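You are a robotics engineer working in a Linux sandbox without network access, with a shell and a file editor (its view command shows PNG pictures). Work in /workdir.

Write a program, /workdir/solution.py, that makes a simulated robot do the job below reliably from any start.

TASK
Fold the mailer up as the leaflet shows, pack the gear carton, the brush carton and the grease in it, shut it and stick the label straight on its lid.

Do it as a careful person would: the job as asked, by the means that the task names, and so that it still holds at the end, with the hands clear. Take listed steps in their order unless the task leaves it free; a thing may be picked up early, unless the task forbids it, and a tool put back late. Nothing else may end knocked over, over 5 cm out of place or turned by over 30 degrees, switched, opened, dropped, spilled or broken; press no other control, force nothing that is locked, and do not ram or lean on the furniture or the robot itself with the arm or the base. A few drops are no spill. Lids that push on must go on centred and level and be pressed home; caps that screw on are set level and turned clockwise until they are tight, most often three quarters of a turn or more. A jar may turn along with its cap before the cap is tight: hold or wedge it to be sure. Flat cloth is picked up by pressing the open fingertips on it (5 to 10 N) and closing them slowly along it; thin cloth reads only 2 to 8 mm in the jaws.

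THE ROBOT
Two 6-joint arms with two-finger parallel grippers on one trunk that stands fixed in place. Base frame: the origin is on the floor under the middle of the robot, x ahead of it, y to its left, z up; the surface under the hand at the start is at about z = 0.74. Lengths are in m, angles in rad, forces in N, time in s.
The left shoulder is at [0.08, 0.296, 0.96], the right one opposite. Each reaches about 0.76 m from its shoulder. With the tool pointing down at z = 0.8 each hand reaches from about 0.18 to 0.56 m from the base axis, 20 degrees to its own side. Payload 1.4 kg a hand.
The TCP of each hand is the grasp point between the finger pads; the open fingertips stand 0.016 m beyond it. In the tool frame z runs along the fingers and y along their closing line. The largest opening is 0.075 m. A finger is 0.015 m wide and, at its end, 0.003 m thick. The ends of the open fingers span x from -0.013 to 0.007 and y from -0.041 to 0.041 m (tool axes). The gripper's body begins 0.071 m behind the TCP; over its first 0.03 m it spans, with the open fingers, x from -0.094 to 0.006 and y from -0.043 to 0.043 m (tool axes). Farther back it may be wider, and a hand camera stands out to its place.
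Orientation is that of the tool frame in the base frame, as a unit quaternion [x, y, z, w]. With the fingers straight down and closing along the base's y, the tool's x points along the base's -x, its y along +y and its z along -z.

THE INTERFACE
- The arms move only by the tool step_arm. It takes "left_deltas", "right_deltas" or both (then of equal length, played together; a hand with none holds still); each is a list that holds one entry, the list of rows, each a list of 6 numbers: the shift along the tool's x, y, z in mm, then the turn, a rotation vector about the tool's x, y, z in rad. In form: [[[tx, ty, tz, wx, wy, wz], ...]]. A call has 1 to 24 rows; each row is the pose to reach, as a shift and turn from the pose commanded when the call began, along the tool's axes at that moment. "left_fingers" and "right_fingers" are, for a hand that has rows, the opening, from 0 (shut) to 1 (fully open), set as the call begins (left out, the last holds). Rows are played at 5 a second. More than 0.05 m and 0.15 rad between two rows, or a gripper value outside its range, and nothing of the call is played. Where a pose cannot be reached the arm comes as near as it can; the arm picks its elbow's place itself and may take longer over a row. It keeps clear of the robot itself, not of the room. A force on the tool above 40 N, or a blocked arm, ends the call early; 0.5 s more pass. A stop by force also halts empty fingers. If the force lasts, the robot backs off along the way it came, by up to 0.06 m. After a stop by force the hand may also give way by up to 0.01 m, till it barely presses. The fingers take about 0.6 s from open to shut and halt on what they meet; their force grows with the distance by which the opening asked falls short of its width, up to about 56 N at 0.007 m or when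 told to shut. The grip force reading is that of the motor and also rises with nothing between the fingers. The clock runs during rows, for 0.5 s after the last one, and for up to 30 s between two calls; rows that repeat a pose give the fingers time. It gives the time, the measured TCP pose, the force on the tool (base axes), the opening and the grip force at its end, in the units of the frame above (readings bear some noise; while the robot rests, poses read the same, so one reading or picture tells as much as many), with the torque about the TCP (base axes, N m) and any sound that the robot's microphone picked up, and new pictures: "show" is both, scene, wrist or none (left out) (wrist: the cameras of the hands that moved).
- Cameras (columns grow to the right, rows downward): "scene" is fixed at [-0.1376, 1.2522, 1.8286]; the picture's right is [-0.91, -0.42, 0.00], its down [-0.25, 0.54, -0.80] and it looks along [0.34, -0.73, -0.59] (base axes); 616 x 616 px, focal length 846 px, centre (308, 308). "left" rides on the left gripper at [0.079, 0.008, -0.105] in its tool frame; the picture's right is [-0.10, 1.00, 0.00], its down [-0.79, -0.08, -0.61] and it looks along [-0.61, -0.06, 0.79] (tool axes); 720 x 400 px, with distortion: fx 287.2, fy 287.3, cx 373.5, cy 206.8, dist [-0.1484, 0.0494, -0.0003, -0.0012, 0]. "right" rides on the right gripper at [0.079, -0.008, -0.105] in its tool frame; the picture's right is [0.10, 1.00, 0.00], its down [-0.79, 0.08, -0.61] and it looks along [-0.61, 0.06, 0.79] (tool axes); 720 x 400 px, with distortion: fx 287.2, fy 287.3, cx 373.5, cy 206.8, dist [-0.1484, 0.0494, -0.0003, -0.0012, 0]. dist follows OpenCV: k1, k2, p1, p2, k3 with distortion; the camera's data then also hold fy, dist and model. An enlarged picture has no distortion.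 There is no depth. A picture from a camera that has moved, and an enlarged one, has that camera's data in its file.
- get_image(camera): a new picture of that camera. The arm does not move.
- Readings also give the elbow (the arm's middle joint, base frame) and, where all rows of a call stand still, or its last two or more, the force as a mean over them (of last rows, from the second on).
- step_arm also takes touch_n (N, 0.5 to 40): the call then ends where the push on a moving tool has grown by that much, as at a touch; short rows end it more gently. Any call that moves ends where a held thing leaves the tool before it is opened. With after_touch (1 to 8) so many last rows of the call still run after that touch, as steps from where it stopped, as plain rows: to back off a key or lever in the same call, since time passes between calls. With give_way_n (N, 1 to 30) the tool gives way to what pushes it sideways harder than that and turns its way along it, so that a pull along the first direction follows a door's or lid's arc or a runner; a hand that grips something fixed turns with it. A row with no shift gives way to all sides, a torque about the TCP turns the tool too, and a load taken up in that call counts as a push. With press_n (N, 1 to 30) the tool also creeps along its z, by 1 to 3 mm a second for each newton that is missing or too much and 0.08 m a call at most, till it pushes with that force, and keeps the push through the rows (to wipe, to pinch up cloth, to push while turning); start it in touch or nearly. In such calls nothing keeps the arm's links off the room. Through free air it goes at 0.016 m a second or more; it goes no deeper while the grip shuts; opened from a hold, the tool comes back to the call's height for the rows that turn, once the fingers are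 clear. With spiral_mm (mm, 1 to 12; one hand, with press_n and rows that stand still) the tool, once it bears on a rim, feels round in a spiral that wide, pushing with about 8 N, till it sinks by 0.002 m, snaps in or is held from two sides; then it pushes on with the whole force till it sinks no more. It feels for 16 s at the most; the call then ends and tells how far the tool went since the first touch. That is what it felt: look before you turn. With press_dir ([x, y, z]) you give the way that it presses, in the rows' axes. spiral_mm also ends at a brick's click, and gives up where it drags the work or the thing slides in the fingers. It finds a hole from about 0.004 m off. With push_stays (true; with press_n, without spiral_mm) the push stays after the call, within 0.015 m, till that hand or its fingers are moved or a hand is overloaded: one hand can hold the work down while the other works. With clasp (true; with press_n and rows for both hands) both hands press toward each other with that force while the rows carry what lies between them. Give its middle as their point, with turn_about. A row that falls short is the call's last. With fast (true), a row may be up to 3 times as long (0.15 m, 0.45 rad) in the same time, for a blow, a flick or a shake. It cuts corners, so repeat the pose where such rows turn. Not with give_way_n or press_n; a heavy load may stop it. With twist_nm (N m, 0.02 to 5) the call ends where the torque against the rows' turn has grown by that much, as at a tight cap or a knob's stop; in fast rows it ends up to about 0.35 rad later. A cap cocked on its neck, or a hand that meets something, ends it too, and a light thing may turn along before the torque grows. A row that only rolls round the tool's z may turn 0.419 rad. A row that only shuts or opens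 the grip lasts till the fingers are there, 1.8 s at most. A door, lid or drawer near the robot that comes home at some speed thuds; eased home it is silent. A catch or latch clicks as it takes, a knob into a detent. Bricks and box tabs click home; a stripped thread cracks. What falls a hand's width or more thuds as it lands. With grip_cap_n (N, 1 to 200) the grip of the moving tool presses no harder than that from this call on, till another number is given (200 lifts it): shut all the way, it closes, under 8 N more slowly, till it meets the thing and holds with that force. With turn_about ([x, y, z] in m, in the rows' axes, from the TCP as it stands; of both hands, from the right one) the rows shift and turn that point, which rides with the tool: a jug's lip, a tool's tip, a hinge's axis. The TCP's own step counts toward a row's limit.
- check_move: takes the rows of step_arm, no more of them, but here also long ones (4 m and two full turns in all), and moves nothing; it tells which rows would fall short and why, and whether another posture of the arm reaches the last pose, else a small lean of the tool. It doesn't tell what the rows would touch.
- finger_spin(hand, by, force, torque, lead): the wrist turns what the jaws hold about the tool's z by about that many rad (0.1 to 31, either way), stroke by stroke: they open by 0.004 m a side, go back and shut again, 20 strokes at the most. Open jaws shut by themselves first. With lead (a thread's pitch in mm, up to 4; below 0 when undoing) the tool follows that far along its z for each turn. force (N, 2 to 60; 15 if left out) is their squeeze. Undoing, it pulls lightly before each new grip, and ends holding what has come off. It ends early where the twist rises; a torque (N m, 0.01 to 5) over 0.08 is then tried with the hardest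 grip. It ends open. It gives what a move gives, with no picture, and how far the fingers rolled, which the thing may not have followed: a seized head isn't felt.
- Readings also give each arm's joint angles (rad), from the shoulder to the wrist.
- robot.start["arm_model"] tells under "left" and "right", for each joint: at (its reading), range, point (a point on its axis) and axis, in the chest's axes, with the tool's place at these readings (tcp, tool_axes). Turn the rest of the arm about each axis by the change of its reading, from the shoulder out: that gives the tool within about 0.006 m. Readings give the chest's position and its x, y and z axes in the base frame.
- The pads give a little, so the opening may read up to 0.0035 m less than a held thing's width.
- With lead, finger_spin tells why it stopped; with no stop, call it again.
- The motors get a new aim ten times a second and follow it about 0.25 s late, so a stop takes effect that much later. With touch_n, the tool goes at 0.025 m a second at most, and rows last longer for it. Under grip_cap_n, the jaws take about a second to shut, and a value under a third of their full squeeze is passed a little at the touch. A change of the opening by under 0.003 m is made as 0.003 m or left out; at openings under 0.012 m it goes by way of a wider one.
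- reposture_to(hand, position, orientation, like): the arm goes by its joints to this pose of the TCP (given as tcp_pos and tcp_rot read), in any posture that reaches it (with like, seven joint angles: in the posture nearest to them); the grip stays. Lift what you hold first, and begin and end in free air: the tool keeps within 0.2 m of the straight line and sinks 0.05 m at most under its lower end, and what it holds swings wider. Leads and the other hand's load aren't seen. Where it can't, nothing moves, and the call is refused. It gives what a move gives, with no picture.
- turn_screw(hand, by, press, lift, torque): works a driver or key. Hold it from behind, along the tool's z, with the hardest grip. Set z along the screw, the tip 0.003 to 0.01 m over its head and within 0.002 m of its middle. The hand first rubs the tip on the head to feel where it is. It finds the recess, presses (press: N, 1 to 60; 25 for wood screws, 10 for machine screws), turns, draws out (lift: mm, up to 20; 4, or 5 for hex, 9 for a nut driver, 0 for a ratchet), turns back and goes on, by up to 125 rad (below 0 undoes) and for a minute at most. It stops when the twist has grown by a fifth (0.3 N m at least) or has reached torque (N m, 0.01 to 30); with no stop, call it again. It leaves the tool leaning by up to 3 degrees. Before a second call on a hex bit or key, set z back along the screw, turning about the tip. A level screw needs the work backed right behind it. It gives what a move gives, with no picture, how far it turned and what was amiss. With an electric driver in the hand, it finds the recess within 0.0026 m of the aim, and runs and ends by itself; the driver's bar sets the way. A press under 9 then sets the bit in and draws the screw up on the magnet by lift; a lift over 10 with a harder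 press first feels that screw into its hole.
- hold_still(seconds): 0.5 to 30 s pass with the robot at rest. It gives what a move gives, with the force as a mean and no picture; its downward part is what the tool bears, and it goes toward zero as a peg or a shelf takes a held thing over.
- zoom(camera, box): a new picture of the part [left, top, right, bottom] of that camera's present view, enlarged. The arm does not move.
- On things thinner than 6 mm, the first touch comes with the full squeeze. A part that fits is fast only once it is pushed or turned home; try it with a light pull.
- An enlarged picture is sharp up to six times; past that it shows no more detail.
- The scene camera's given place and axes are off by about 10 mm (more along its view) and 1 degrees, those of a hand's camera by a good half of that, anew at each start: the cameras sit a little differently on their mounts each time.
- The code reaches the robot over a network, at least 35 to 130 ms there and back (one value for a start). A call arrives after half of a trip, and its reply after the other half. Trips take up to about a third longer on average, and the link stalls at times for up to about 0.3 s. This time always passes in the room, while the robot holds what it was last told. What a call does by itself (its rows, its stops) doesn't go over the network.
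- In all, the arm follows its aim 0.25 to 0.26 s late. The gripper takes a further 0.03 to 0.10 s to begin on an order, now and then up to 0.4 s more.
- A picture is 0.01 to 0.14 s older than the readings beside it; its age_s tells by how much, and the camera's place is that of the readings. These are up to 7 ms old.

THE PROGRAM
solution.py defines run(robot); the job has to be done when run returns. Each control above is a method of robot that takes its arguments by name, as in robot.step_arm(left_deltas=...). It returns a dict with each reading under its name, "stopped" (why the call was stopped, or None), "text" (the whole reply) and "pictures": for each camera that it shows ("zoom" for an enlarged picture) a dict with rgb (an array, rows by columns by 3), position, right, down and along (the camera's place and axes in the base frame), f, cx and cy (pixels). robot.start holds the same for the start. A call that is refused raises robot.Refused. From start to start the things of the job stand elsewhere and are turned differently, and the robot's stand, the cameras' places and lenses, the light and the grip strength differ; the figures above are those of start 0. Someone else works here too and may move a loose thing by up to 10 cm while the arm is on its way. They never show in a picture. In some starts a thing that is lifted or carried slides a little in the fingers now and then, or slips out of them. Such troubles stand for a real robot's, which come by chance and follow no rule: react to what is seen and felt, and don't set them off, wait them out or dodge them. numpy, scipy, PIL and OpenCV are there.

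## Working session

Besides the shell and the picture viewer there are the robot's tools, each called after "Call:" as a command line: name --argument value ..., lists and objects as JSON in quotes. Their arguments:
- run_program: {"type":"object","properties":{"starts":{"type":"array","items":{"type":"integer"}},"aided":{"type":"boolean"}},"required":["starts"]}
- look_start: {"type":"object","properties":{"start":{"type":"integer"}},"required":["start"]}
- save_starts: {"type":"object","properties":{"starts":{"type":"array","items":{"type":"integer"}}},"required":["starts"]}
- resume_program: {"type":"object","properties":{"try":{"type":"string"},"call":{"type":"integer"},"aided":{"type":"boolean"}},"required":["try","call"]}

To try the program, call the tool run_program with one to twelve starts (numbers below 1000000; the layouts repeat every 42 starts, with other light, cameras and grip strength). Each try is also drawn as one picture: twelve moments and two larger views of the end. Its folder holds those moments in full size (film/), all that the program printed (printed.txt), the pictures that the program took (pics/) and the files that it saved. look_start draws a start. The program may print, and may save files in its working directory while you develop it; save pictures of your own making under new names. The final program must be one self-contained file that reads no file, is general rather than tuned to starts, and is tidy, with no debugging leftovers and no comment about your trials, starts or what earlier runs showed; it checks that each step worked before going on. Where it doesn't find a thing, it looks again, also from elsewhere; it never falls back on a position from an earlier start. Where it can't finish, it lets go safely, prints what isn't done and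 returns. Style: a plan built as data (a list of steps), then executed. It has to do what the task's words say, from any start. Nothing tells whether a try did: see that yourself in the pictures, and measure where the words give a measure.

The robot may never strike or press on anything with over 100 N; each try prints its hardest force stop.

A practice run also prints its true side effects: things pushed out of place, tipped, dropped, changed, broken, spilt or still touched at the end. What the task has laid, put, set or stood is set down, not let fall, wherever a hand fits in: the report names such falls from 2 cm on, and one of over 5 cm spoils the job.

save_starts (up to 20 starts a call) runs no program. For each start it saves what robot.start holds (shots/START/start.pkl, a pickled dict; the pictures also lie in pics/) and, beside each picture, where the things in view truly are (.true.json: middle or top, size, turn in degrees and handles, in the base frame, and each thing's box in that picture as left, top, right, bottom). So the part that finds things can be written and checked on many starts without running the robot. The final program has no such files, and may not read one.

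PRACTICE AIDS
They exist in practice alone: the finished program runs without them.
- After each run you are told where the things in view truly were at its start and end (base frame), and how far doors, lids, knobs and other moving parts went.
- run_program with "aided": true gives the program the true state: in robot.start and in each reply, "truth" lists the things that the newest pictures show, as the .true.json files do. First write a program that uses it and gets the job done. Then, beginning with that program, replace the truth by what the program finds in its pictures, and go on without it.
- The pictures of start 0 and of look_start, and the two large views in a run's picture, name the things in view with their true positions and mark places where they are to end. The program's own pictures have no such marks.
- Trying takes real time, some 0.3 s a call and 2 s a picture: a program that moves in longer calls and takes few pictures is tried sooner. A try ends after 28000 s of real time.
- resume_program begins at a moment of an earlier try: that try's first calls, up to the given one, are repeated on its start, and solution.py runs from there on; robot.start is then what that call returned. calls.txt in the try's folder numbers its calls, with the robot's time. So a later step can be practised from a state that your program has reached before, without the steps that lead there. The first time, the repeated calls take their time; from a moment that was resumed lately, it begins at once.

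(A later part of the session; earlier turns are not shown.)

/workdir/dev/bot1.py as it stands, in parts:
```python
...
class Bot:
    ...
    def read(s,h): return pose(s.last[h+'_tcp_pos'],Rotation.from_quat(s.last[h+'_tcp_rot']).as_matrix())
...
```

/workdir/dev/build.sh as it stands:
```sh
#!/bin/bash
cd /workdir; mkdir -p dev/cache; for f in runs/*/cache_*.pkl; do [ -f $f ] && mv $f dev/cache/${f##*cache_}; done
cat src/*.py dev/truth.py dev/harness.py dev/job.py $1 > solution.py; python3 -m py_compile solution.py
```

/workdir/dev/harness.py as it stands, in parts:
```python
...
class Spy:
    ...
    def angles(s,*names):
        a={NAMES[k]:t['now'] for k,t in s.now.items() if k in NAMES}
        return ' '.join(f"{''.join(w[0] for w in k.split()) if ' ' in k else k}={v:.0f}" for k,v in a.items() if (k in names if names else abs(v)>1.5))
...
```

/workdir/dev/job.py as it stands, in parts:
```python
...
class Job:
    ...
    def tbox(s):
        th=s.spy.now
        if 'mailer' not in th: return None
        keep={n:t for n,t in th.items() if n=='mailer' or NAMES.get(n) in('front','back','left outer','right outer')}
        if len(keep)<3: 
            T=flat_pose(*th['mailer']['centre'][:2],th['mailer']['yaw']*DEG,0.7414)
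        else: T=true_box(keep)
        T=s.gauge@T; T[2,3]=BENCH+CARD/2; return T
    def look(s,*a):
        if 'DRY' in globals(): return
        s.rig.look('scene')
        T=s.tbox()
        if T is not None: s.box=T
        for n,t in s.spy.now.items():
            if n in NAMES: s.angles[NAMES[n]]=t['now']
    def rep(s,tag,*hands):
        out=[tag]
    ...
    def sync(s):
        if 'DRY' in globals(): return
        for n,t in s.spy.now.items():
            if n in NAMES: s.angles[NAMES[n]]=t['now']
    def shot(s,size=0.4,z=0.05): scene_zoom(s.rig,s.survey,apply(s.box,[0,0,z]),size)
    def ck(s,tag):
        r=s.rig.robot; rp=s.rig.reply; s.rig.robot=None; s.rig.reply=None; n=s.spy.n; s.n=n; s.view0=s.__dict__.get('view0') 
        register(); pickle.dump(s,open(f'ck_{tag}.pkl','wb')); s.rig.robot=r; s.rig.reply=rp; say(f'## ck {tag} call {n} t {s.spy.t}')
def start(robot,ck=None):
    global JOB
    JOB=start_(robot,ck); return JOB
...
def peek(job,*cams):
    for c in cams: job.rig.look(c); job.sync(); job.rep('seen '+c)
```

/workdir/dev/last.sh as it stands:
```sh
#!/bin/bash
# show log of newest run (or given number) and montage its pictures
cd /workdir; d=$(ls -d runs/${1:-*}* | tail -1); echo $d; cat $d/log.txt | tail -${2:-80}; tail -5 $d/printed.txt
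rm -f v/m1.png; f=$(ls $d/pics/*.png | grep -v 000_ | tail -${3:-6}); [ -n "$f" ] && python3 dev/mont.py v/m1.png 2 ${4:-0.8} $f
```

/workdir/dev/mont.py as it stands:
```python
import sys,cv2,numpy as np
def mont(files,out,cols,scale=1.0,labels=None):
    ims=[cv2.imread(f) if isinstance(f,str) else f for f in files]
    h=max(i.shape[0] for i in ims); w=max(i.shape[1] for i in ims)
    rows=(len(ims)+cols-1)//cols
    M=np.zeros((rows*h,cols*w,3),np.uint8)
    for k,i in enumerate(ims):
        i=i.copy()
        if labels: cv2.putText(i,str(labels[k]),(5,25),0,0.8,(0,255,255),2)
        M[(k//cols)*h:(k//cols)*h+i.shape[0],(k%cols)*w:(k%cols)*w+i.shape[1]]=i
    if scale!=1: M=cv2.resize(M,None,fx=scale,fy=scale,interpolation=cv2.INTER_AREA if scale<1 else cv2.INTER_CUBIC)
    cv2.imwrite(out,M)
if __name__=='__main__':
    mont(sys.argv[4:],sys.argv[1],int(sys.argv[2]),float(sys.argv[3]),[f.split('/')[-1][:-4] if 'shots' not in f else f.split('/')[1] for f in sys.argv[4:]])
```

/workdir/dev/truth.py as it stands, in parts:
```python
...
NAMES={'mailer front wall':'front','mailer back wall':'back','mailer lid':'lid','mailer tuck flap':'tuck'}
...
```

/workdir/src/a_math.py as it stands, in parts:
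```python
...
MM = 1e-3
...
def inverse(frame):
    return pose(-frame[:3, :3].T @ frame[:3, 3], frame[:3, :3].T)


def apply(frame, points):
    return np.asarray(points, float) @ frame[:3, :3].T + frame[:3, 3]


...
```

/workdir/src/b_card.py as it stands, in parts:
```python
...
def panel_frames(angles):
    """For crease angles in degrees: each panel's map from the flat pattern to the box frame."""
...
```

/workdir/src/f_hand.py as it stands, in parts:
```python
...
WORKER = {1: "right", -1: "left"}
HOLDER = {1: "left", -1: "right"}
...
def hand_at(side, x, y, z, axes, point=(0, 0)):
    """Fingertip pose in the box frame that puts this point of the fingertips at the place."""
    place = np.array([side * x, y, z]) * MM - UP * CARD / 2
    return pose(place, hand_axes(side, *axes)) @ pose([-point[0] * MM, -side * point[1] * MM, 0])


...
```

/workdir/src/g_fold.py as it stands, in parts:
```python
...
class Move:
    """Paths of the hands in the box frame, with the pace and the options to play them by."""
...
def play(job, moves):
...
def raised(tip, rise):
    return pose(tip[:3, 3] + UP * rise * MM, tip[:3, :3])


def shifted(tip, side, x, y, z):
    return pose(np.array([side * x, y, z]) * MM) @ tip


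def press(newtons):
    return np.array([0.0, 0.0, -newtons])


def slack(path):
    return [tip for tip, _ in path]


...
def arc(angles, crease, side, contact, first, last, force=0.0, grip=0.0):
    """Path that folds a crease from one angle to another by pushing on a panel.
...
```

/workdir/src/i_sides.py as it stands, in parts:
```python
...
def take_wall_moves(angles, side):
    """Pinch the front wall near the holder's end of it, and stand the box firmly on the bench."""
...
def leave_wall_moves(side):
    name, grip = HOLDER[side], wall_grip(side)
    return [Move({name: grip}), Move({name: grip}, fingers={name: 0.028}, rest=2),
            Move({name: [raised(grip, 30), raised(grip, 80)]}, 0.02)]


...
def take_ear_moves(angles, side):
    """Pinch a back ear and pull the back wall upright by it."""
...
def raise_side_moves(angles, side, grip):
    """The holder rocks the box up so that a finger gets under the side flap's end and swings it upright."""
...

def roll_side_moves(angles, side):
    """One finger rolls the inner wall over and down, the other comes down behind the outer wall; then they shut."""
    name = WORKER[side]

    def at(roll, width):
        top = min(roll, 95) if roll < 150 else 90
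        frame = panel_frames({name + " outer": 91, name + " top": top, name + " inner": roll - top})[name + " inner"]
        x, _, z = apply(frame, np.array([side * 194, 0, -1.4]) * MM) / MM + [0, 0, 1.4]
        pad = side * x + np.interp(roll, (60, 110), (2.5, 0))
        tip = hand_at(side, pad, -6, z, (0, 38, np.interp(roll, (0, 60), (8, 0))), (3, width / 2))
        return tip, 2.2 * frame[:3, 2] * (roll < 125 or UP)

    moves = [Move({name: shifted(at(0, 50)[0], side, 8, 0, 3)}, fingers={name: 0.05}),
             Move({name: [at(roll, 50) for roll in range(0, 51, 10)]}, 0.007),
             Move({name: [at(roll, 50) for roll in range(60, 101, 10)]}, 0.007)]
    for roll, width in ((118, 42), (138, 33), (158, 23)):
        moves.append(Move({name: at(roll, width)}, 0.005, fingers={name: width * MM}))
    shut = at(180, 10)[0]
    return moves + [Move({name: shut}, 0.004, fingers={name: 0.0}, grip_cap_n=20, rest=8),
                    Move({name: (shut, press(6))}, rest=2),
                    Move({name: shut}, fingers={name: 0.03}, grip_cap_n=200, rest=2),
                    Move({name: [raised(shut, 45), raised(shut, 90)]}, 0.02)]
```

```bash
cd /workdir; dev/last.sh "" 40 3 0.8 | cut -c1-200
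```

```text
runs/035_start25
. R [52 -58 37] m [0 1 0] F [-0.5 0.6 -1.1] w 3 raw [2, 2] | box [-3 -3 1] 1 0 rfe=78 front=91 rbe=76 back=69 lfe=79
. R [52 -56 37] m [0 0 0] F [-0.1 0.3 -0.7] w 28 raw [1, 1] | box [-3 -3 1] 0 0 rfe=78 front=83 rbe=76 back=69 lfe=79
. R [53 -57 117] m [-1 1 0] F [0.2 -0. 0.1] w 28 raw [2, 1] | box [-3 -3 1] 0 0 rfe=78 front=83 rbe=76 lid=3
. R [210 -31 140] m [0 1 0] F [-0.2 0.1 -0.1] w 28 raw [1, 2] | box [-3 -3 1] 0 0 lfe=79 rfe=78 lbe=78
released raw [1, 2] | box [0 0 0] 0 0 lfe=79 rfe=78 lbe=78
. R [96 27 75] m [-2 3 0] F [-0.1 0.2 -0.3] w 28 raw [1, 2] | box [0 0 0] 0 0 rbe=76 rfe=78 lid=3 back=69 front=83
. R [94 28 42] m [0 1 -1] F [-0.1 0.7 -1.1] w 28 raw [1, 1] | box [0 0 0] 0 0 rbe=76 rfe=78 back=69 front=83 lid=3
. R [93 30 41] m [0 -1 -1] F [0.1 -0.7 0.4] w 2 raw [2, 1] | box [1 1 0] 1 0 rbe=84 rfe=78 back=69 front=83 lid=3
. R [92 23 36] m [1 0 -1] F [0.3 -0.2 -8. ] w 2 raw [1, 6] | box [1 0 0] 1 0 rbe=84 rfe=78 back=80 front=83 lid=3
## ck ear call 118 t 282.4
. L [-233 -6 64] m [0 0 0] F [-0.3 -0.5 -0.1] w 0 raw [5, 7] | box [1 0 0] 1 0 rbe=84 rfe=78 back=80 front=83
. R [100 19 41] m [-3 4 4] F [-0.4 1.2 -0.3] w 2 raw [2, 1] | box [-7 21 -16] 4 3 rbe=68 rfe=78 back=75 front=83
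. L [-211 -7 23] m [0 1 1] F [-0.2 -0.3 0.2] w 0 raw [1, 1] | box [-8 21 -16] 4 3 rbe=68 rfe=78 lfe=79 back=75
. R [93 27 35] m [0 -5 -1] F [0.7 -2.5 -5.1] w 2 L [-203 -8 24] m [-4 2 0] F [-0.5 -0.8 1.1] w 0 raw [1, 7] | box [-8 27 -13] 1 0 rbe=73 rfe=78 lfe=79
. L [-90 -5 110] m [-5 -1 -2] F [0.1 0.1 -0.1] w 0 raw [3, 8] | box [-9 28 -13] 1 0 rbe=73 rfe=78 lfe=79 back=81 front=83 lbe=78
## ck raised call 123 t 295.9
. L [-128 -4 103] m [-1 0 0] F [-0.2 0.2 0.1] w 50 raw [2, 7] | box [-9 28 -13] 1 0 rbe=73 rfe=78 lfe=79 back=81 front=83
. L [-83 -9 84] m [-5 6 5] F [0.2 0.1 -0.2] w 50 raw [2, 7] | box [-9 28 -13] 1 0 rbe=73 rfe=78 lfe=79 front=83 back=81 lbe=78
. L [-79 -3 59] m [4 0 -4] F [1. 2.1 -5.7] w 50 raw [6, 7] | box [-9 27 -13] 0 0 rbe=73 rfe=78 lfe=79 front=92 lbe=78
. L [-83 -3 58] m [9 -1 -14] F [2.5 6.4 -13.1] w 42 raw [13, 9] | box [-9 27 -13] 0 0 rbe=73 rfe=78 lfe=79 front=92 lbe=78
. L [-88 -2 58] m [10 -2 -24] F [5.1 11.1 -20.1] w 34 raw [23, 7] | box [-9 27 -13] 0 0 rbe=73 rfe=78 lfe=79 front=92 lbe=78
. L [-91 -1 58] m [8 -2 -30] F [5.9 15.1 -24.8] w 25 raw [27, 7] | box [-8 28 -13] 0 0 rbe=73 rfe=78 lfe=79 front=93 lbe=78
. L [-91 -1 59] m [2 -3 -34] F [5.9 17. -26.5] w 23 raw [29, 6] | box [-8 28 -13] 0 0 rbe=73 rfe=78 lfe=79 front=93 lbe=78
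. L [-92 -2 55] m [2 -2 -30] F [5.3 15.3 -30.1] w 23 raw [32, 7] | box [-8 28 -13] 0 0 rbe=73 rfe=78 lfe=79 front=93 lbe=78
. L [-88 -1 59] m [-2 -3 -34] F [5.9 17. -26.3] w 30 raw [28, 6] | box [-8 28 -14] 0 0 rbe=73 rfe=78 lfe=79 front=93 lbe=78
. L [-90 -2 116] m [1 -2 -1] F [0.1 0.2 -0.3] w 30 raw [3, 8] | box [-8 28 -14] 1 0 rbe=73 rfe=78 lfe=79 back=81 front=83
seen left raw [3, 8] | box [-8 28 -14] 1 0 rbe=73 rfe=78 lfe=79 back=81 front=83
```

View /workdir/v/m1.png

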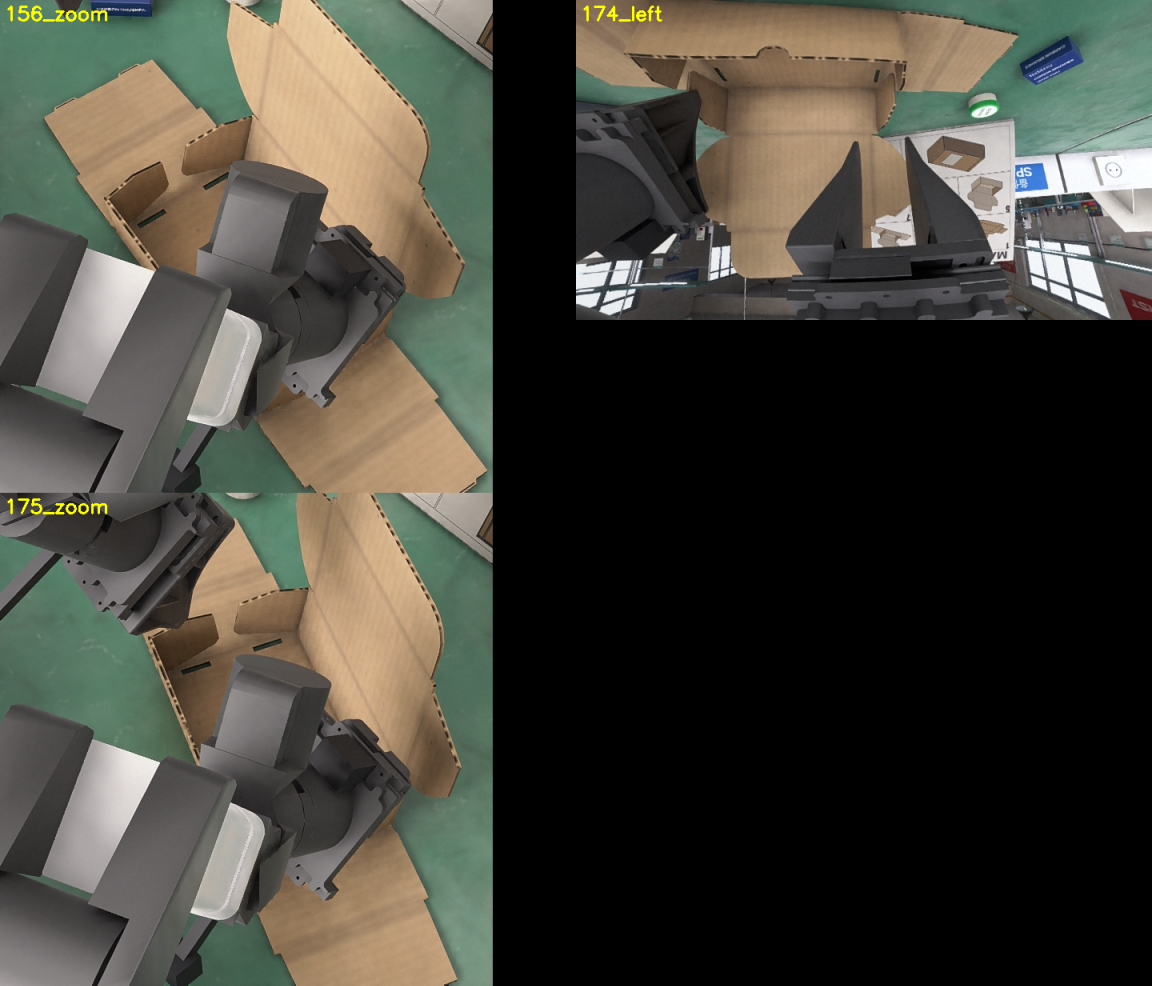

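```bash
cd /workdir; python3 - <<'E'
s=open('dev/job.py').read()
s=s.replace("""        if T is not None: s.box=T
        for n,t in s.spy.now.items():""","""        if T is not None: s.box=T
        for n,t in s.spy.truth.items():""")
s=s.replace("""        for n,t in s.spy.now.items():
            if n in NAMES: s.angles[NAMES[n]]=t['now']
    def shot""","""        for n,t in s.spy.truth.items():
            if n in NAMES: s.angles[NAMES[n]]=t['now']
    def shot""")
s=s.replace("    def ck(s,tag):\n","    def ck(s,tag):\n        s.sync()\n")
open('dev/job.py','w').write(s)
E
cat > dev/e1.py <<'E'

def ready(job,s): play(job,[Move({WORKER[s]:hand_at(s,210,-30,140,(0,10,15))})])
def run(robot):
    job=start(robot,'/workdir/runs/035_start25/ck_ear.pkl'); rig=job.rig; s=-1; H=HOLDER[s]
    g=inverse(job.box)@rig.arms[H].aim
    play(job,[Move({H:g}),Move({H:g},fingers={H:0.028},rest=2),Move({H:[raised(g,35),raised(g,90)]})]); ready(job,-s); job.look(); job.rep('released')
    play(job,take_wall_moves(job.angles,s)); job.box=job.tbox() if 'DRY' not in globals() else job.box; job.ck('taken')
    grip=inverse(job.box)@rig.arms[H].aim
    play(job,raise_side_moves(job.angles,s,grip)); job.angles['left outer']=91; job.ck('raised')
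    play(job,roll_side_moves(job.angles,s)); peek(job,'left'); job.shot(0.35)
E
dev/build.sh dev/e1.py && python3 dev/dry.py 25 1 2>&1 | tail -2
```

```text
dry ok: calls 23 pics 2 t 45
```

Call:
resume_program --try "runs/035_start25" --call 118 --aided true

```text
start 25: the program ran to its end; ended at 331 s after 26 calls; force stops 0; side effects: sp box front is still touched; picture: runs/036_start25/film.png
truly, at the start (base frame, m): mailer middle [0.378, 0.029, 0.741], turned -98.0 degrees; gear carton middle [0.332, 0.429, 0.75], turned 99.0 degrees; mailer inside top [0.382, 0.028, 0.743], turned -98.0 degrees; brush carton middle [0.478, 0.304, 0.749], turned 145.0 degrees; grease middle [0.57, 0.261, 0.75], turned 3.0 degrees; label middle [0.486, -0.283, 0.815], turned -114.0 degrees; label feeder middle [0.525, -0.3, 0.777], turned -114.0 degrees; mailer right inner wall middle [0.351, -0.156, 0.741], turned to 0.0 degrees (shut 90.0, open 0.0); mailer right wall top middle [0.356, -0.124, 0.741], turned to 0.0 degrees (shut 90.0, open 0.0); mailer right outer wall middle [0.361, -0.092, 0.741], turned to -0.0 degrees (shut 90.0, open 0.0); mailer right front ear middle [0.278, -0.072, 0.741], turned to -0.0 degrees (shut 90.0, open 0.0); mailer right back ear middle [0.445, -0.097, 0.741], turned to 0.0 degrees (shut 90.0, open 0.0); mailer left inner wall middle [0.405, 0.214, 0.741], turned to 0.0 degrees (shut 90.0, open 0.0); mailer right lid wing middle [0.532, -0.098, 0.741], turned to 0.0 degrees (shut 90.0, open 0.0)
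truly, at the end (base frame, m): mailer middle [0.422, 0.017, 0.741], turned -88.0 degrees; gear carton middle [0.332, 0.429, 0.75], turned 99.0 degrees; mailer inside top [0.426, 0.017, 0.743], turned -88.0 degrees; brush carton middle [0.478, 0.304, 0.749], turned 145.0 degrees; grease middle [0.57, 0.261, 0.75], turned 3.0 degrees; label middle [0.485, -0.283, 0.815], turned -114.0 degrees; mailer right front ear middle [0.393, -0.08, 0.769], turned to 77.8 degrees (shut 90.0, open 0.0); mailer left inner wall middle [0.418, 0.124, 0.81], turned to 63.6 degrees (shut 90.0, open 0.0); mailer front wall middle [0.365, 0.014, 0.77], turned to 90.2 degrees (shut 90.0, open 0.0); mailer left wall top middle [0.417, 0.147, 0.79], turned to 30.6 degrees (shut 90.0, open 0.0); mailer right outer wall middle [0.427, -0.106, 0.742], turned to 0.7 degrees (shut 90.0, open 0.0); mailer left lid wing middle [0.498, 0.123, 0.853], turned to 0.2 degrees (shut 90.0, open 0.0); mailer left front ear middle [0.387, 0.107, 0.769], turned to 86.7 degrees (shut 90.0, open 0.0); mailer right back ear middle [0.465, -0.078, 0.774], turned to 76.0 degrees (shut 90.0, open 0.0); mailer left outer wall middle [0.418, 0.128, 0.764], turned to 50.7 degrees (shut 90.0, open 0.0); mailer left back ear middle [0.457, 0.113, 0.774], turned to 78.8 degrees (shut 90.0, open 0.0)
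truly, parts that move: mailer right inner wall turns from 90 (shut) to 0 (open) degrees: 0 at the start, 0 to 0.3 on the way, 0.3 at the end; mailer right wall top turns from 90 (shut) to 0 (open) degrees: 0 at the start, 0 to 0.5 on the way, 0.5 at the end; mailer right outer wall turns from 90 (shut) to 0 (open) degrees: -0 at the start, -0 to 3.8 on the way, 0.7 at the end; mailer right front ear turns from 90 (shut) to 0 (open) degrees: -0 at the start, -0 to 77.9 on the way, 77.8 at the end; mailer right back ear turns from 90 (shut) to 0 (open) degrees: 0 at the start, 0 to 84.3 on the way, 76 at the end; mailer left inner wall turns from 90 (shut) to 0 (open) degrees: 0 at the start, 0 to 112.9 on the way, 63.6 at the end; mailer right lid wing turns from 90 (shut) to 0 (open) degrees: 0 at the start, 0 to 0.3 on the way, 0.3 at the end; mailer front wall turns from 90 (shut) to 0 (open) degrees: 90.4 at the start, 83.3 to 90.6 on the way, 90.2 at the end
```

```bash
cd /workdir; dev/last.sh "" 40 2 0.8 | cut -c1-200
```

```text
runs/036_start25
. R [92 23 35] m [2 -1 -1] F [0.2 -0.4 0.2] w 2 raw [2, 1] | box [1 1 1] 1 0 rbe=84 rfe=78 back=80 front=83 lid=3
. R [93 24 35] m [0 -1 -1] F [0.1 -0.7 0.4] w 28 raw [1, 1] | box [1 1 1] 0 0 rbe=76 rfe=78 back=80 front=83 lid=3
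. R [94 24 128] m [-1 -1 -4] F [-0.4 1. -1.5] w 28 raw [2, 4] | box [1 1 1] 0 0 rbe=76 lid=3 rfe=78 back=80
. R [210 -30 138] m [0 0 2] F [0.3 -0.2 1.3] w 28 raw [1, 2] | box [1 1 0] 0 0 lfe=79 rfe=78 lbe=78
released raw [1, 2] | box [0 0 0] 0 0 lfe=79 rfe=78 lbe=78
. R [50 -63 67] m [2 1 0] F [0.4 -0.1 0.5] w 32 raw [0, 1] | box [0 0 1] 0 0 rfe=78 front=83 rbe=76 back=80 lid=3
. R [50 -64 37] m [2 2 0] F [0.6 -0.1 0.9] w 32 raw [1, 2] | box [0 0 1] 0 0 rfe=78 front=83 rbe=76 back=80
. R [51 -58 37] m [1 1 0] F [0. 0. 0.2] w 3 raw [1, 3] | box [-1 -3 0] 1 0 rfe=78 front=90 rbe=76 back=76
. R [52 -57 37] m [0 1 0] F [-0.2 0.1 -8.1] w 3 raw [2, 9] | box [0 -3 1] 0 0 rfe=78 front=90 rbe=76 back=76
## ck taken call 127 t 298.9
. L [-233 -6 63] m [0 0 1] F [-0.9 -1. 1. ] w 0 raw [1, 9] | box [0 0 0] 0 0 rfe=78 front=90 rbe=76 back=76
. R [55 -56 51] m [1 2 1] F [0.3 0. 0.5] w 3 raw [1, 1] | box [1 0 0] 15 7 rfe=78 front=85 ro=4 rbe=76 back=76
. L [-212 -8 22] m [1 2 2] F [-0.4 -0.6 0.8] w 0 raw [4, 2] | box [1 0 0] 15 7 rfe=78 front=85 ro=4 rbe=76 lfe=79 back=76
. R [53 -56 37] m [-1 1 0] F [-0.5 0.1 -8.4] w 3 L [-207 -7 23] m [0 0 1] F [0.9 -0.4 0.6] w 0 raw [2, 10] | box [3 1 0] 0 0 li=6 rfe=78 front=90 lt=6 lo=10 rbe=76 lfe=79 back=76
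. L [-97 -3 111] m [1 -3 -3] F [1.1 0.1 -0.9] w 0 raw [2, 8] | box [3 1 0] 0 0 li=7 rfe=78 lt=14 front=90 lo=79 lfe=89 rbe=76 lbe=86
## ck raised call 132 t 312.3
. L [-131 -2 106] m [3 -2 -2] F [0.6 0.6 -1.2] w 50 raw [1, 9] | box [3 1 0] 0 0 li=5 rfe=78 front=90 lt=11 lo=77 lfe=89 rbe=76 lbe=85
. L [-82 -2 93] m [-5 -2 -4] F [0.8 1. -3.1] w 50 raw [3, 9] | box [3 1 0] 0 0 li=14 lt=37 rfe=78 front=90 lo=90 lfe=90 lbe=93 rbe=76
. L [-74 -1 59] m [-1 -3 -4] F [-0.1 0.7 -3.9] w 50 raw [4, 10] | box [3 1 0] 0 0 lt=61 li=41 lo=90 rfe=78 lfe=90 front=90 lbe=98 rbe=76
. L [-73 1 50] m [-1 -4 -5] F [-0.9 0.1 -3.4] w 42 raw [5, 8] | box [3 1 0] 0 0 lt=55 li=64 lo=89 lfe=89 rfe=78 lbe=92 front=90 rbe=76
. L [-76 2 45] m [-2 -5 -10] F [1.1 2.5 -6.7] w 33 raw [7, 8] | box [3 1 0] 0 0 lt=49 li=82 lo=90 lfe=90 rfe=78 lbe=94 front=90 rbe=76
. L [-80 2 43] m [-3 -6 -15] F [2.3 5.5 -10.5] w 25 raw [13, 9] | box [3 1 0] 0 0 lt=41 li=102 lo=90 lfe=90 rfe=78 lbe=93 front=90 rbe=76
. L [-82 3 43] m [-7 -7 -18] F [1.5 5.8 -10.5] w 21 raw [10, 9] | box [3 1 0] 0 0 lt=38 li=112 lo=89 lfe=90 rfe=78 lbe=89 front=90 rbe=76
. L [-82 3 42] m [-8 -7 -17] F [1.5 5.5 -15.7] w 20 raw [15, 8] | box [3 1 0] 0 0 lt=38 li=113 lo=89 lfe=90 rfe=78 lbe=89 front=90 rbe=76
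. L [-79 2 34] m [-10 -6 -8] F [-0.7 1.2 -2.6] w 30 raw [3, 9] | box [3 1 0] 0 0 li=106 lt=41 lo=89 lfe=90 rfe=78 lbe=89 front=90 rbe=76 back=77
. L [-88 -3 114] m [-2 -1 1] F [-0.7 -0.3 1. ] w 30 raw [2, 9] | box [3 1 0] 0 0 rfe=78 li=64 front=90 lt=31 lfe=87 rbe=76 lo=51 lbe=79
seen left raw [2, 9] | box [3 1 0] 0 0 rfe=78 li=64 front=90 lt=31 lfe=87 rbe=76 lo=51 lbe=79
```

```bash
cd /workdir; cat > dev/e1.py <<'E'

def ready(job,s): play(job,[Move({WORKER[s]:hand_at(s,210,-30,140,(0,10,15))})])
def run(robot):
    job=start(robot,'/workdir/runs/036_start25/ck_raised.pkl'); rig=job.rig; s=-1; H=HOLDER[s]; W=WORKER[s]
    contact = (W + " inner", (200, -6), (212, -6), {15: (0, 38, 32), 55: (0, 38, 28), 90: (0, 38, 8)})
    job.angles.update({'left top':0,'left inner':0,'back':76})
    play(job,[Move({W:slack(arc(job.angles,W+' outer',s,contact,85,38))},0.02)])
    play(job,leave_wall_moves(s)); ready(job,-s); job.look(); job.rep('released')
    mv=take_ear_moves(job.angles,s); play(job,mv); job.ck('ear')
    job.angles.update({'left top':0,'left inner':0,'back':89})
    play(job,[Move({W:arc(job.angles,W+' outer',s,contact,40,91,0.8,0.8)},0.014)]); job.angles['left outer']=91; job.ck('raised')
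    play(job,roll_side_moves(job.angles,s)); peek(job,'left'); job.shot(0.35)
E
dev/build.sh dev/e1.py && python3 dev/dry.py 25 1 2>&1 | tail -2
```

```text
dry ok: calls 20 pics 2 t 37
```

Call:
resume_program --try "runs/036_start25" --call 132 --aided true

```text
start 25: the program ran to its end; ended at 354 s after 23 calls; force stops 0; side effects: sp box right back ear is still touched; picture: runs/037_start25/film.png
truly, at the start (base frame, m): mailer middle [0.378, 0.029, 0.741], turned -98.0 degrees; gear carton middle [0.332, 0.429, 0.75], turned 99.0 degrees; mailer inside top [0.382, 0.028, 0.743], turned -98.0 degrees; brush carton middle [0.478, 0.304, 0.749], turned 145.0 degrees; grease middle [0.57, 0.261, 0.75], turned 3.0 degrees; label middle [0.486, -0.283, 0.815], turned -114.0 degrees; label feeder middle [0.525, -0.3, 0.777], turned -114.0 degrees; mailer right inner wall middle [0.351, -0.156, 0.741], turned to 0.0 degrees (shut 90.0, open 0.0); mailer right wall top middle [0.356, -0.124, 0.741], turned to 0.0 degrees (shut 90.0, open 0.0); mailer right outer wall middle [0.361, -0.092, 0.741], turned to -0.0 degrees (shut 90.0, open 0.0); mailer right front ear middle [0.278, -0.072, 0.741], turned to -0.0 degrees (shut 90.0, open 0.0); mailer right back ear middle [0.445, -0.097, 0.741], turned to 0.0 degrees (shut 90.0, open 0.0); mailer left inner wall middle [0.405, 0.214, 0.741], turned to 0.0 degrees (shut 90.0, open 0.0); mailer right lid wing middle [0.532, -0.098, 0.741], turned to 0.0 degrees (shut 90.0, open 0.0)
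truly, at the end (base frame, m): mailer middle [0.42, 0.016, 0.742], turned -86.0 degrees; gear carton middle [0.332, 0.429, 0.75], turned 99.0 degrees; mailer inside top [0.424, 0.016, 0.743], turned -86.0 degrees; brush carton middle [0.478, 0.304, 0.749], turned 145.0 degrees; grease middle [0.57, 0.261, 0.75], turned 3.0 degrees; label middle [0.485, -0.283, 0.815], turned -114.0 degrees; mailer right back ear middle [0.459, -0.078, 0.77], turned to 76.3 degrees (shut 90.0, open 0.0); mailer right front ear middle [0.391, -0.082, 0.772], turned to 77.8 degrees (shut 90.0, open 0.0); mailer right outer wall middle [0.428, -0.107, 0.742], turned to 0.8 degrees (shut 90.0, open 0.0); mailer left inner wall middle [0.413, 0.121, 0.81], turned to 47.9 degrees (shut 90.0, open 0.0); mailer right wall top middle [0.43, -0.139, 0.742], turned to 0.5 degrees (shut 90.0, open 0.0); mailer left lid wing middle [0.47, 0.123, 0.855], turned to 0.2 degrees (shut 90.0, open 0.0); mailer right lid wing middle [0.484, -0.083, 0.855], turned to 0.3 degrees (shut 90.0, open 0.0); mailer left wall top middle [0.411, 0.144, 0.79], turned to 46.3 degrees (shut 90.0, open 0.0); mailer right inner wall middle [0.432, -0.171, 0.743], turned to 0.3 degrees (shut 90.0, open 0.0); mailer left front ear middle [0.378, 0.107, 0.772], turned to 81.4 degrees (shut 90.0, open 0.0)
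truly, parts that move: mailer right inner wall turns from 90 (shut) to 0 (open) degrees: 0 at the start, 0 to 0.3 on the way, 0.3 at the end; mailer right wall top turns from 90 (shut) to 0 (open) degrees: 0 at the start, 0 to 0.5 on the way, 0.5 at the end; mailer right outer wall turns from 90 (shut) to 0 (open) degrees: -0 at the start, -0 to 3.8 on the way, 0.8 at the end; mailer right front ear turns from 90 (shut) to 0 (open) degrees: -0 at the start, -0 to 77.9 on the way, 77.8 at the end; mailer right back ear turns from 90 (shut) to 0 (open) degrees: 0 at the start, 0 to 84.3 on the way, 76.3 at the end; mailer left inner wall turns from 90 (shut) to 0 (open) degrees: 0 at the start, 0 to 88.4 on the way, 47.9 at the end; mailer right lid wing turns from 90 (shut) to 0 (open) degrees: 0 at the start, 0 to 0.3 on the way, 0.3 at the end; mailer back wall turns from 90 (shut) to 0 (open) degrees: 80.1 at the start, 75.6 to 80.3 on the way, 75.6 at the end
```

```bash
cd /workdir; dev/last.sh "" 40 2 0.8 | cut -c1-200
```

```text
runs/037_start25
. L [-187 -9 60] m [0 3 1] F [0.5 0.5 -0.9] w 0 raw [1, 8] | box [3 1 0] 0 0 rfe=78 front=90 lt=6 lo=36 rbe=76 lfe=85 lbe=79
. R [53 -57 36] m [-1 1 1] F [-0.3 0. 0. ] w 3 raw [1, 3] | box [3 0 0] 1 0 rfe=78 front=90 lt=6 lo=36 rbe=76 lfe=84 lbe=79
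. R [53 -57 36] m [0 1 1] F [0.2 -0. 0.5] w 28 raw [1, 2] | box [3 0 0] 0 0 rfe=78 front=83 lt=6 lo=36 rbe=76 lfe=79 lbe=79
. R [53 -58 117] m [-1 1 0] F [0.1 -0.1 0.4] w 28 raw [1, 1] | box [3 0 0] 0 0 lt=6 lo=36 rfe=78 lfe=79 front=83 lbe=79 rbe=76
. R [211 -30 139] m [-1 0 1] F [-0.1 -0.1 0.4] w 28 raw [1, 2] | box [3 -1 0] 0 0 lt=6 lo=36 lfe=79 lbe=79 rfe=78
released raw [1, 2] | box [0 0 0] 0 0 lt=6 lo=36 lfe=79 lbe=79 rfe=78
. R [97 29 77] m [2 3 -1] F [0. 0.3 -0.6] w 28 raw [1, 5] | box [0 0 0] 0 0 rbe=76 lt=6 rfe=78 lo=36 lfe=79 lid=3
. R [97 31 43] m [2 1 -2] F [-0.1 0.6 -1. ] w 28 raw [1, 1] | box [0 0 0] 0 0 rbe=76 rfe=78 lt=6 lo=36 lfe=79
. R [97 31 41] m [1 1 0] F [-0.1 0.3 -0.5] w 2 raw [2, 2] | box [-1 1 0] 1 0 rbe=76 rfe=78 lt=6 lo=36 lfe=79
. R [97 23 35] m [1 0 -1] F [0.3 0.2 -8.4] w 2 raw [1, 6] | box [-1 1 0] 1 0 rbe=75 rfe=78 lt=6 lo=33 lfe=79
## ck ear call 142 t 331.7
. L [-96 -7 109] m [0 1 0] F [0.8 0.1 -0.3] w 0 raw [2, 8] | box [0 0 1] 1 0 rbe=76 li=5 rfe=78 lt=10 lfe=88 lo=83
## ck raised call 143 t 334.6
. L [-131 -5 103] m [3 1 1] F [0.4 0.3 -0.3] w 50 raw [2, 7] | box [0 0 1] 1 0 rbe=76 li=4 rfe=78 lt=10 lo=79
. L [-86 -4 90] m [-2 0 -1] F [1.2 0.5 -2.3] w 50 raw [3, 7] | box [0 0 1] 0 0 rbe=76 li=13 lt=40 rfe=78 lo=90 lfe=90
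. L [-78 -3 56] m [3 -1 -1] F [0.1 -0.1 -2.7] w 50 raw [3, 7] | box [0 0 1] 0 0 lt=72 li=34 rbe=76 lo=90 lfe=93 rfe=78 lbe=90
. L [-78 -1 47] m [4 -2 -3] F [-0.5 0.1 -2.9] w 42 raw [5, 7] | box [0 0 1] 0 0 lt=79 li=43 rbe=76 lo=87 lfe=89 rfe=78 lbe=89
. L [-79 0 38] m [2 -4 -4] F [0.5 0. -2.6] w 31 raw [5, 7] | box [0 0 1] 0 0 lt=82 li=58 lo=90 rbe=76 lfe=93 rfe=78 lbe=90
. L [-84 1 36] m [1 -4 -8] F [1.3 2.1 -5.2] w 22 raw [5, 7] | box [0 0 1] 0 0 lt=84 li=72 lo=90 rbe=76 lfe=93 lbe=90 rfe=78
. L [-86 2 36] m [-3 -5 -10] F [1. 2.7 -5.6] w 16 raw [6, 6] | box [0 0 1] 0 0 lt=80 li=86 lo=90 rbe=76 lfe=91 lbe=90 rfe=78
. L [-86 1 35] m [-4 -5 -10] F [0.7 2.7 -11.2] w 15 raw [12, 7] | box [0 0 1] 0 0 lt=78 li=88 lo=90 rbe=76 lfe=90 lbe=90 rfe=78
. L [-85 0 31] m [-5 -3 -6] F [-0.4 1.1 -2.3] w 30 raw [3, 8] | box [0 1 0] 1 0 li=77 lo=88 lt=76 lfe=89 rbe=75 rfe=78 lbe=89
. L [-89 -3 115] m [0 -1 1] F [-0.2 0.1 0.3] w 30 raw [2, 8] | box [0 0 1] 1 0 rbe=76 rfe=78 li=48 lt=46 lfe=81
seen left raw [2, 8] | box [0 0 1] 1 0 rbe=76 rfe=78 li=48 lt=46 lfe=81
```

```bash
cd /workdir; python3 - <<'E'
s=open('src/i_sides.py').read()
i=s.index('def roll_side_moves')
s=s[:i]+'''def roll_side_moves(angles, side):
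    """One finger rolls the inner wall over and down, the other comes down behind the outer wall; then they shut."""
    name = WORKER[side]

    def at(roll, width, reach=194):
        top = min(0.7 * roll, 88)
        frame = panel_frames({name + " outer": 91, name + " top": top, name + " inner": roll - top})[name + " inner"]
        x, _, z = apply(frame, np.array([side * reach, 0, -1.4]) * MM) / MM + [0, 0, 1.4]
        pad = side * x + np.interp(roll, (60, 110), (2.5, 0))
        tip = hand_at(side, pad, -6, z, (0, 38, np.interp(roll, (0, 60), (8, 0))), (3, width / 2))
        return tip, 2.2 * frame[:3, 2] * (roll < 125) + press(3.5) * (roll >= 125)

    shut = hand_at(side, 90, -6, 12, (0, 38, 0), (3, 0))
    return [Move({name: shifted(at(0, 56)[0], side, 8, 0, 3)}, fingers={name: 0.056}),
            Move({name: [at(roll, 56) for roll in range(0, 51, 10)]}, 0.007),
            Move({name: [at(roll, 56) for roll in range(60, 101, 10)]}, 0.007),
            Move({name: at(120, 48, 196)}, 0.005, fingers={name: 0.048}),
            Move({name: at(138, 42, 200)}, 0.005, fingers={name: 0.042}),
            Move({name: at(152, 36, 206)}, 0.005, fingers={name: 0.036}),
            Move({name: (shut, press(3))}, 0.003, fingers={name: 0.0}, grip_cap_n=20, rest=6),
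            Move({name: (shut, press(3))}, fingers={name: 0.0}, grip_cap_n=200, rest=4),
            Move({name: shut}, fingers={name: 0.03}, rest=2),
            Move({name: [raised(shut, 55), raised(shut, 100)]}, 0.02)]
'''
open('src/i_sides.py','w').write(s)
E
cat > dev/e1.py <<'E'

def ready(job,s): play(job,[Move({WORKER[s]:hand_at(s,210,-30,140,(0,10,15))})])
def run(robot):
    job=start(robot,'/workdir/runs/037_start25/ck_raised.pkl'); rig=job.rig; s=-1; H=HOLDER[s]; W=WORKER[s]
    mv=roll_side_moves(job.angles,s); play(job,mv[:2]); rig.look('left'); play(job,mv[2:]); peek(job,'left'); job.shot(0.35); job.ck('left')
E
dev/build.sh dev/e1.py && python3 dev/dry.py 25 1 2>&1 | tail -12
```

```text
. L:left top=6 L:left inner=6 L:left outer=6
. L:left front ear=7 L:left back ear=7 L:left outer=-1 L:left top=-1 L:left inner=-1
. L:left front ear=5 L:left back ear=5 L:left outer=-1 L:left top=-1 L:left inner=-1
. L:left front ear=3 L:left back ear=3 L:left outer=-1 L:left top=-0 L:left inner=-1
. L:floor=7 L:left front ear=-1 L:left back ear=4 L:left outer=-1 L:left top=2 L:left inner=-1
. L:floor=7 L:left front ear=-1 L:left back ear=5 L:left outer=-1 L:left top=3 L:left inner=-1
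. L:floor=7 L:left back ear=5 L:left outer=4 L:left top=4 L:left inner=-0
. L:left back ear=6 L:left outer=4 L:left top=4 L:left inner=1
seen left 
## ck left call 156 t 16.0

dry ok: calls 10 pics 3 t 16
```

Call:
resume_program --try "runs/037_start25" --call 143 --aided true

```text
start 25: the program ran to its end; ended at 353 s after 13 calls; force stops 0; side effects: sp box right back ear is still touched; picture: runs/038_start25/film.png
truly, at the start (base frame, m): mailer middle [0.378, 0.029, 0.741], turned -98.0 degrees; gear carton middle [0.332, 0.429, 0.75], turned 99.0 degrees; mailer inside top [0.382, 0.028, 0.743], turned -98.0 degrees; brush carton middle [0.478, 0.304, 0.749], turned 145.0 degrees; grease middle [0.57, 0.261, 0.75], turned 3.0 degrees; label middle [0.486, -0.283, 0.815], turned -114.0 degrees; label feeder middle [0.525, -0.3, 0.777], turned -114.0 degrees; mailer right inner wall middle [0.351, -0.156, 0.741], turned to 0.0 degrees (shut 90.0, open 0.0); mailer right wall top middle [0.356, -0.124, 0.741], turned to 0.0 degrees (shut 90.0, open 0.0); mailer right outer wall middle [0.361, -0.092, 0.741], turned to -0.0 degrees (shut 90.0, open 0.0); mailer right front ear middle [0.278, -0.072, 0.741], turned to -0.0 degrees (shut 90.0, open 0.0); mailer right back ear middle [0.445, -0.097, 0.741], turned to 0.0 degrees (shut 90.0, open 0.0); mailer left inner wall middle [0.405, 0.214, 0.741], turned to 0.0 degrees (shut 90.0, open 0.0); mailer right lid wing middle [0.532, -0.098, 0.741], turned to 0.0 degrees (shut 90.0, open 0.0)
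truly, at the end (base frame, m): mailer middle [0.423, 0.018, 0.742], turned -88.0 degrees; gear carton middle [0.332, 0.429, 0.75], turned 99.0 degrees; mailer inside top [0.427, 0.018, 0.743], turned -88.0 degrees; brush carton middle [0.478, 0.304, 0.749], turned 145.0 degrees; grease middle [0.57, 0.261, 0.75], turned 3.0 degrees; label middle [0.485, -0.283, 0.815], turned -114.0 degrees; mailer right back ear middle [0.459, -0.078, 0.77], turned to 73.9 degrees (shut 90.0, open 0.0); mailer right front ear middle [0.389, -0.078, 0.772], turned to 78.0 degrees (shut 90.0, open 0.0); mailer right outer wall middle [0.426, -0.104, 0.742], turned to 0.8 degrees (shut 90.0, open 0.0); mailer left inner wall middle [0.42, 0.124, 0.807], turned to 59.8 degrees (shut 90.0, open 0.0); mailer right wall top middle [0.427, -0.136, 0.742], turned to 0.5 degrees (shut 90.0, open 0.0); mailer left lid wing middle [0.478, 0.123, 0.856], turned to -0.8 degrees (shut 90.0, open 0.0); mailer right lid wing middle [0.483, -0.083, 0.855], turned to 0.3 degrees (shut 90.0, open 0.0); mailer left wall top middle [0.419, 0.149, 0.79], turned to 39.9 degrees (shut 90.0, open 0.0); mailer right inner wall middle [0.428, -0.168, 0.743], turned to 0.3 degrees (shut 90.0, open 0.0); mailer left front ear middle [0.384, 0.111, 0.772], turned to 80.3 degrees (shut 90.0, open 0.0)
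truly, parts that move: mailer right inner wall turns from 90 (shut) to 0 (open) degrees: 0 at the start, 0 to 0.3 on the way, 0.3 at the end; mailer right wall top turns from 90 (shut) to 0 (open) degrees: 0 at the start, 0 to 0.5 on the way, 0.5 at the end; mailer right outer wall turns from 90 (shut) to 0 (open) degrees: -0 at the start, -0 to 0.9 on the way, 0.8 at the end; mailer right front ear turns from 90 (shut) to 0 (open) degrees: -0 at the start, -0 to 78 on the way, 78 at the end; mailer right back ear turns from 90 (shut) to 0 (open) degrees: 0 at the start, 0 to 76 on the way, 73.9 at the end; mailer left inner wall turns from 90 (shut) to 0 (open) degrees: 0 at the start, 0 to 110.8 on the way, 59.8 at the end; mailer right lid wing turns from 90 (shut) to 0 (open) degrees: 0 at the start, 0 to 0.3 on the way, 0.3 at the end; mailer left wall top turns from 90 (shut) to 0 (open) degrees: 13.5 at the start, 6.1 to 75.1 on the way, 39.9 at the end
```

```bash
cd /workdir; dev/last.sh "" 40 3 0.8 | cut -c1-200
```

```text
runs/038_start25
. L [-134 -5 103] m [3 2 1] F [0.5 0.9 -0.9] w 56 raw [0, 7] | box [0 0 1] 1 0 rbe=76 li=4 rfe=78 lt=10 lo=79
. L [-89 -4 91] m [-2 0 -1] F [1. 0.2 -2. ] w 56 raw [3, 7] | box [0 0 1] 0 0 rbe=76 li=13 lt=38 rfe=78 lo=90 lfe=90
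. L [-80 -3 60] m [1 0 -2] F [-0.2 0.5 -3.1] w 56 raw [3, 8] | box [0 0 1] 0 0 lt=58 rbe=76 li=45 lo=90 lfe=92 rfe=78 lbe=90
. L [-80 -3 45] m [4 0 -1] F [-0.4 0.6 -3.2] w 48 raw [3, 7] | box [0 0 1] 0 0 lt=75 li=49 rbe=76 lo=87 lfe=89 rfe=78 lbe=89
. L [-77 -5 28] m [-1 1 3] F [-0.5 -0.9 -1.8] w 42 raw [3, 9] | box [0 0 1] 0 0 li=68 lo=88 lfe=89 lt=74 rbe=76 rfe=78 lbe=89
. L [-79 -10 13] m [-1 6 6] F [-1.4 -0.9 -0.4] w 37 raw [2, 7] | box [0 0 1] 1 0 lfe=89 li=82 lo=88 rbe=76 lt=72 rfe=78 lbe=89
. L [-90 -10 7] m [0 6 6] F [-1.1 -0.6 -0. ] w 9 raw [5, 8] | box [0 0 1] 0 0 lfe=90 lo=90 li=111 rbe=76 lt=69 rfe=78 lbe=90
. L [-90 -10 7] m [0 6 7] F [-0.9 -0.6 -0. ] w 8 raw [1, 8] | box [0 0 1] 1 0 lfe=90 lo=90 li=111 rbe=76 lt=69 rfe=78 lbe=90
. L [-86 -4 11] m [-4 1 3] F [-1.6 -1.7 3.4] w 30 raw [3, 8] | box [-2 3 -1] 1 0 lfe=89 lo=89 li=98 rbe=74 lt=63 rfe=78 lbe=89
. L [-89 -3 113] m [-1 0 1] F [-0.4 0.2 0.5] w 30 raw [2, 8] | box [-2 3 -1] 1 0 rbe=74 rfe=78 li=60 lt=40 lfe=80
seen left raw [2, 8] | box [-2 3 -1] 1 0 rbe=74 rfe=78 li=60 lt=40 lfe=80
## ck left call 156 t 352.4
```

```bash
cd /workdir; python3 - <<'E'
s=open('src/i_sides.py').read()
i=s.index('    shut = hand_at(side, 90, -6, 12')
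s=s[:i].replace("press(3.5)","press(2.5)")+'''    shut = hand_at(side, 90, -6, 17, (0, 38, 0), (3, 0))
    return [Move({name: shifted(at(0, 56)[0], side, 8, 0, 3)}, fingers={name: 0.056}),
            Move({name: [at(roll, 56) for roll in range(0, 51, 10)]}, 0.007),
            Move({name: [at(roll, 56) for roll in range(60, 101, 10)]}, 0.007),
            Move({name: at(120, 48, 196)}, 0.005, fingers={name: 0.048}),
            Move({name: at(138, 42, 200)}, 0.005, fingers={name: 0.042}),
            Move({name: at(152, 36, 203)}, 0.005, fingers={name: 0.036}),
            Move({name: shut}, 0.003, fingers={name: 0.0}, grip_cap_n=20, rest=6),
            Move({name: shut}, grip_cap_n=6, rest=4),
            Move({name: (raised(shut, -4), press(6))}, rest=2),
            Move({name: (raised(shut, -4), press(12))}, rest=2),
            Move({name: shut}, rest=2),
            Move({name: shut}, fingers={name: 0.03}, grip_cap_n=200, rest=2),
            Move({name: [raised(shut, 55), raised(shut, 100)]}, 0.02)]
'''
open('src/i_sides.py','w').write(s)
E
dev/build.sh dev/e1.py && python3 dev/dry.py 25 1 2>&1 | tail -1
```

```text
dry ok: calls 13 pics 3 t 20
```

Call:
resume_program --try "runs/037_start25" --call 143 --aided true

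```text
start 25: the program ran to its end; ended at 357 s after 16 calls; force stops 0; side effects: sp box right back ear is still touched; picture: runs/039_start25/film.png
truly, at the start (base frame, m): mailer middle [0.378, 0.029, 0.741], turned -98.0 degrees; gear carton middle [0.332, 0.429, 0.75], turned 99.0 degrees; mailer inside top [0.382, 0.028, 0.743], turned -98.0 degrees; brush carton middle [0.478, 0.304, 0.749], turned 145.0 degrees; grease middle [0.57, 0.261, 0.75], turned 3.0 degrees; label middle [0.486, -0.283, 0.815], turned -114.0 degrees; label feeder middle [0.525, -0.3, 0.777], turned -114.0 degrees; mailer right inner wall middle [0.351, -0.156, 0.741], turned to 0.0 degrees (shut 90.0, open 0.0); mailer right wall top middle [0.356, -0.124, 0.741], turned to 0.0 degrees (shut 90.0, open 0.0); mailer right outer wall middle [0.361, -0.092, 0.741], turned to -0.0 degrees (shut 90.0, open 0.0); mailer right front ear middle [0.278, -0.072, 0.741], turned to -0.0 degrees (shut 90.0, open 0.0); mailer right back ear middle [0.445, -0.097, 0.741], turned to 0.0 degrees (shut 90.0, open 0.0); mailer left inner wall middle [0.405, 0.214, 0.741], turned to 0.0 degrees (shut 90.0, open 0.0); mailer right lid wing middle [0.532, -0.098, 0.741], turned to 0.0 degrees (shut 90.0, open 0.0)
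truly, at the end (base frame, m): mailer middle [0.42, 0.016, 0.742], turned -86.0 degrees; gear carton middle [0.332, 0.429, 0.75], turned 99.0 degrees; mailer inside top [0.424, 0.016, 0.743], turned -86.0 degrees; brush carton middle [0.478, 0.304, 0.749], turned 145.0 degrees; grease middle [0.57, 0.261, 0.75], turned 3.0 degrees; label middle [0.485, -0.283, 0.815], turned -114.0 degrees; mailer right back ear middle [0.459, -0.078, 0.77], turned to 76.0 degrees (shut 90.0, open 0.0); mailer right front ear middle [0.39, -0.082, 0.772], turned to 77.8 degrees (shut 90.0, open 0.0); mailer right outer wall middle [0.428, -0.106, 0.742], turned to 0.7 degrees (shut 90.0, open 0.0); mailer right wall top middle [0.43, -0.139, 0.742], turned to 0.5 degrees (shut 90.0, open 0.0); mailer left inner wall middle [0.413, 0.119, 0.805], turned to 65.1 degrees (shut 90.0, open 0.0); mailer left lid wing middle [0.47, 0.122, 0.856], turned to 0.2 degrees (shut 90.0, open 0.0); mailer right lid wing middle [0.484, -0.084, 0.855], turned to 0.3 degrees (shut 90.0, open 0.0); mailer left wall top middle [0.411, 0.145, 0.791], turned to 41.6 degrees (shut 90.0, open 0.0); mailer right inner wall middle [0.432, -0.17, 0.743], turned to 0.3 degrees (shut 90.0, open 0.0); mailer left front ear middle [0.378, 0.107, 0.773], turned to 80.6 degrees (shut 90.0, open 0.0)
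truly, parts that move: mailer right inner wall turns from 90 (shut) to 0 (open) degrees: 0 at the start, 0 to 0.3 on the way, 0.3 at the end; mailer right wall top turns from 90 (shut) to 0 (open) degrees: 0 at the start, 0 to 0.5 on the way, 0.5 at the end; mailer right outer wall turns from 90 (shut) to 0 (open) degrees: -0 at the start, -0 to 0.8 on the way, 0.7 at the end; mailer right front ear turns from 90 (shut) to 0 (open) degrees: -0 at the start, -0 to 77.9 on the way, 77.8 at the end; mailer right back ear turns from 90 (shut) to 0 (open) degrees: 0 at the start, 0 to 76 on the way, 76 at the end; mailer left inner wall turns from 90 (shut) to 0 (open) degrees: 0 at the start, 0 to 110.8 on the way, 65.1 at the end; mailer right lid wing turns from 90 (shut) to 0 (open) degrees: 0 at the start, 0 to 0.3 on the way, 0.3 at the end; mailer left wall top turns from 90 (shut) to 0 (open) degrees: 10.4 at the start, 10 to 76.6 on the way, 41.6 at the end
```

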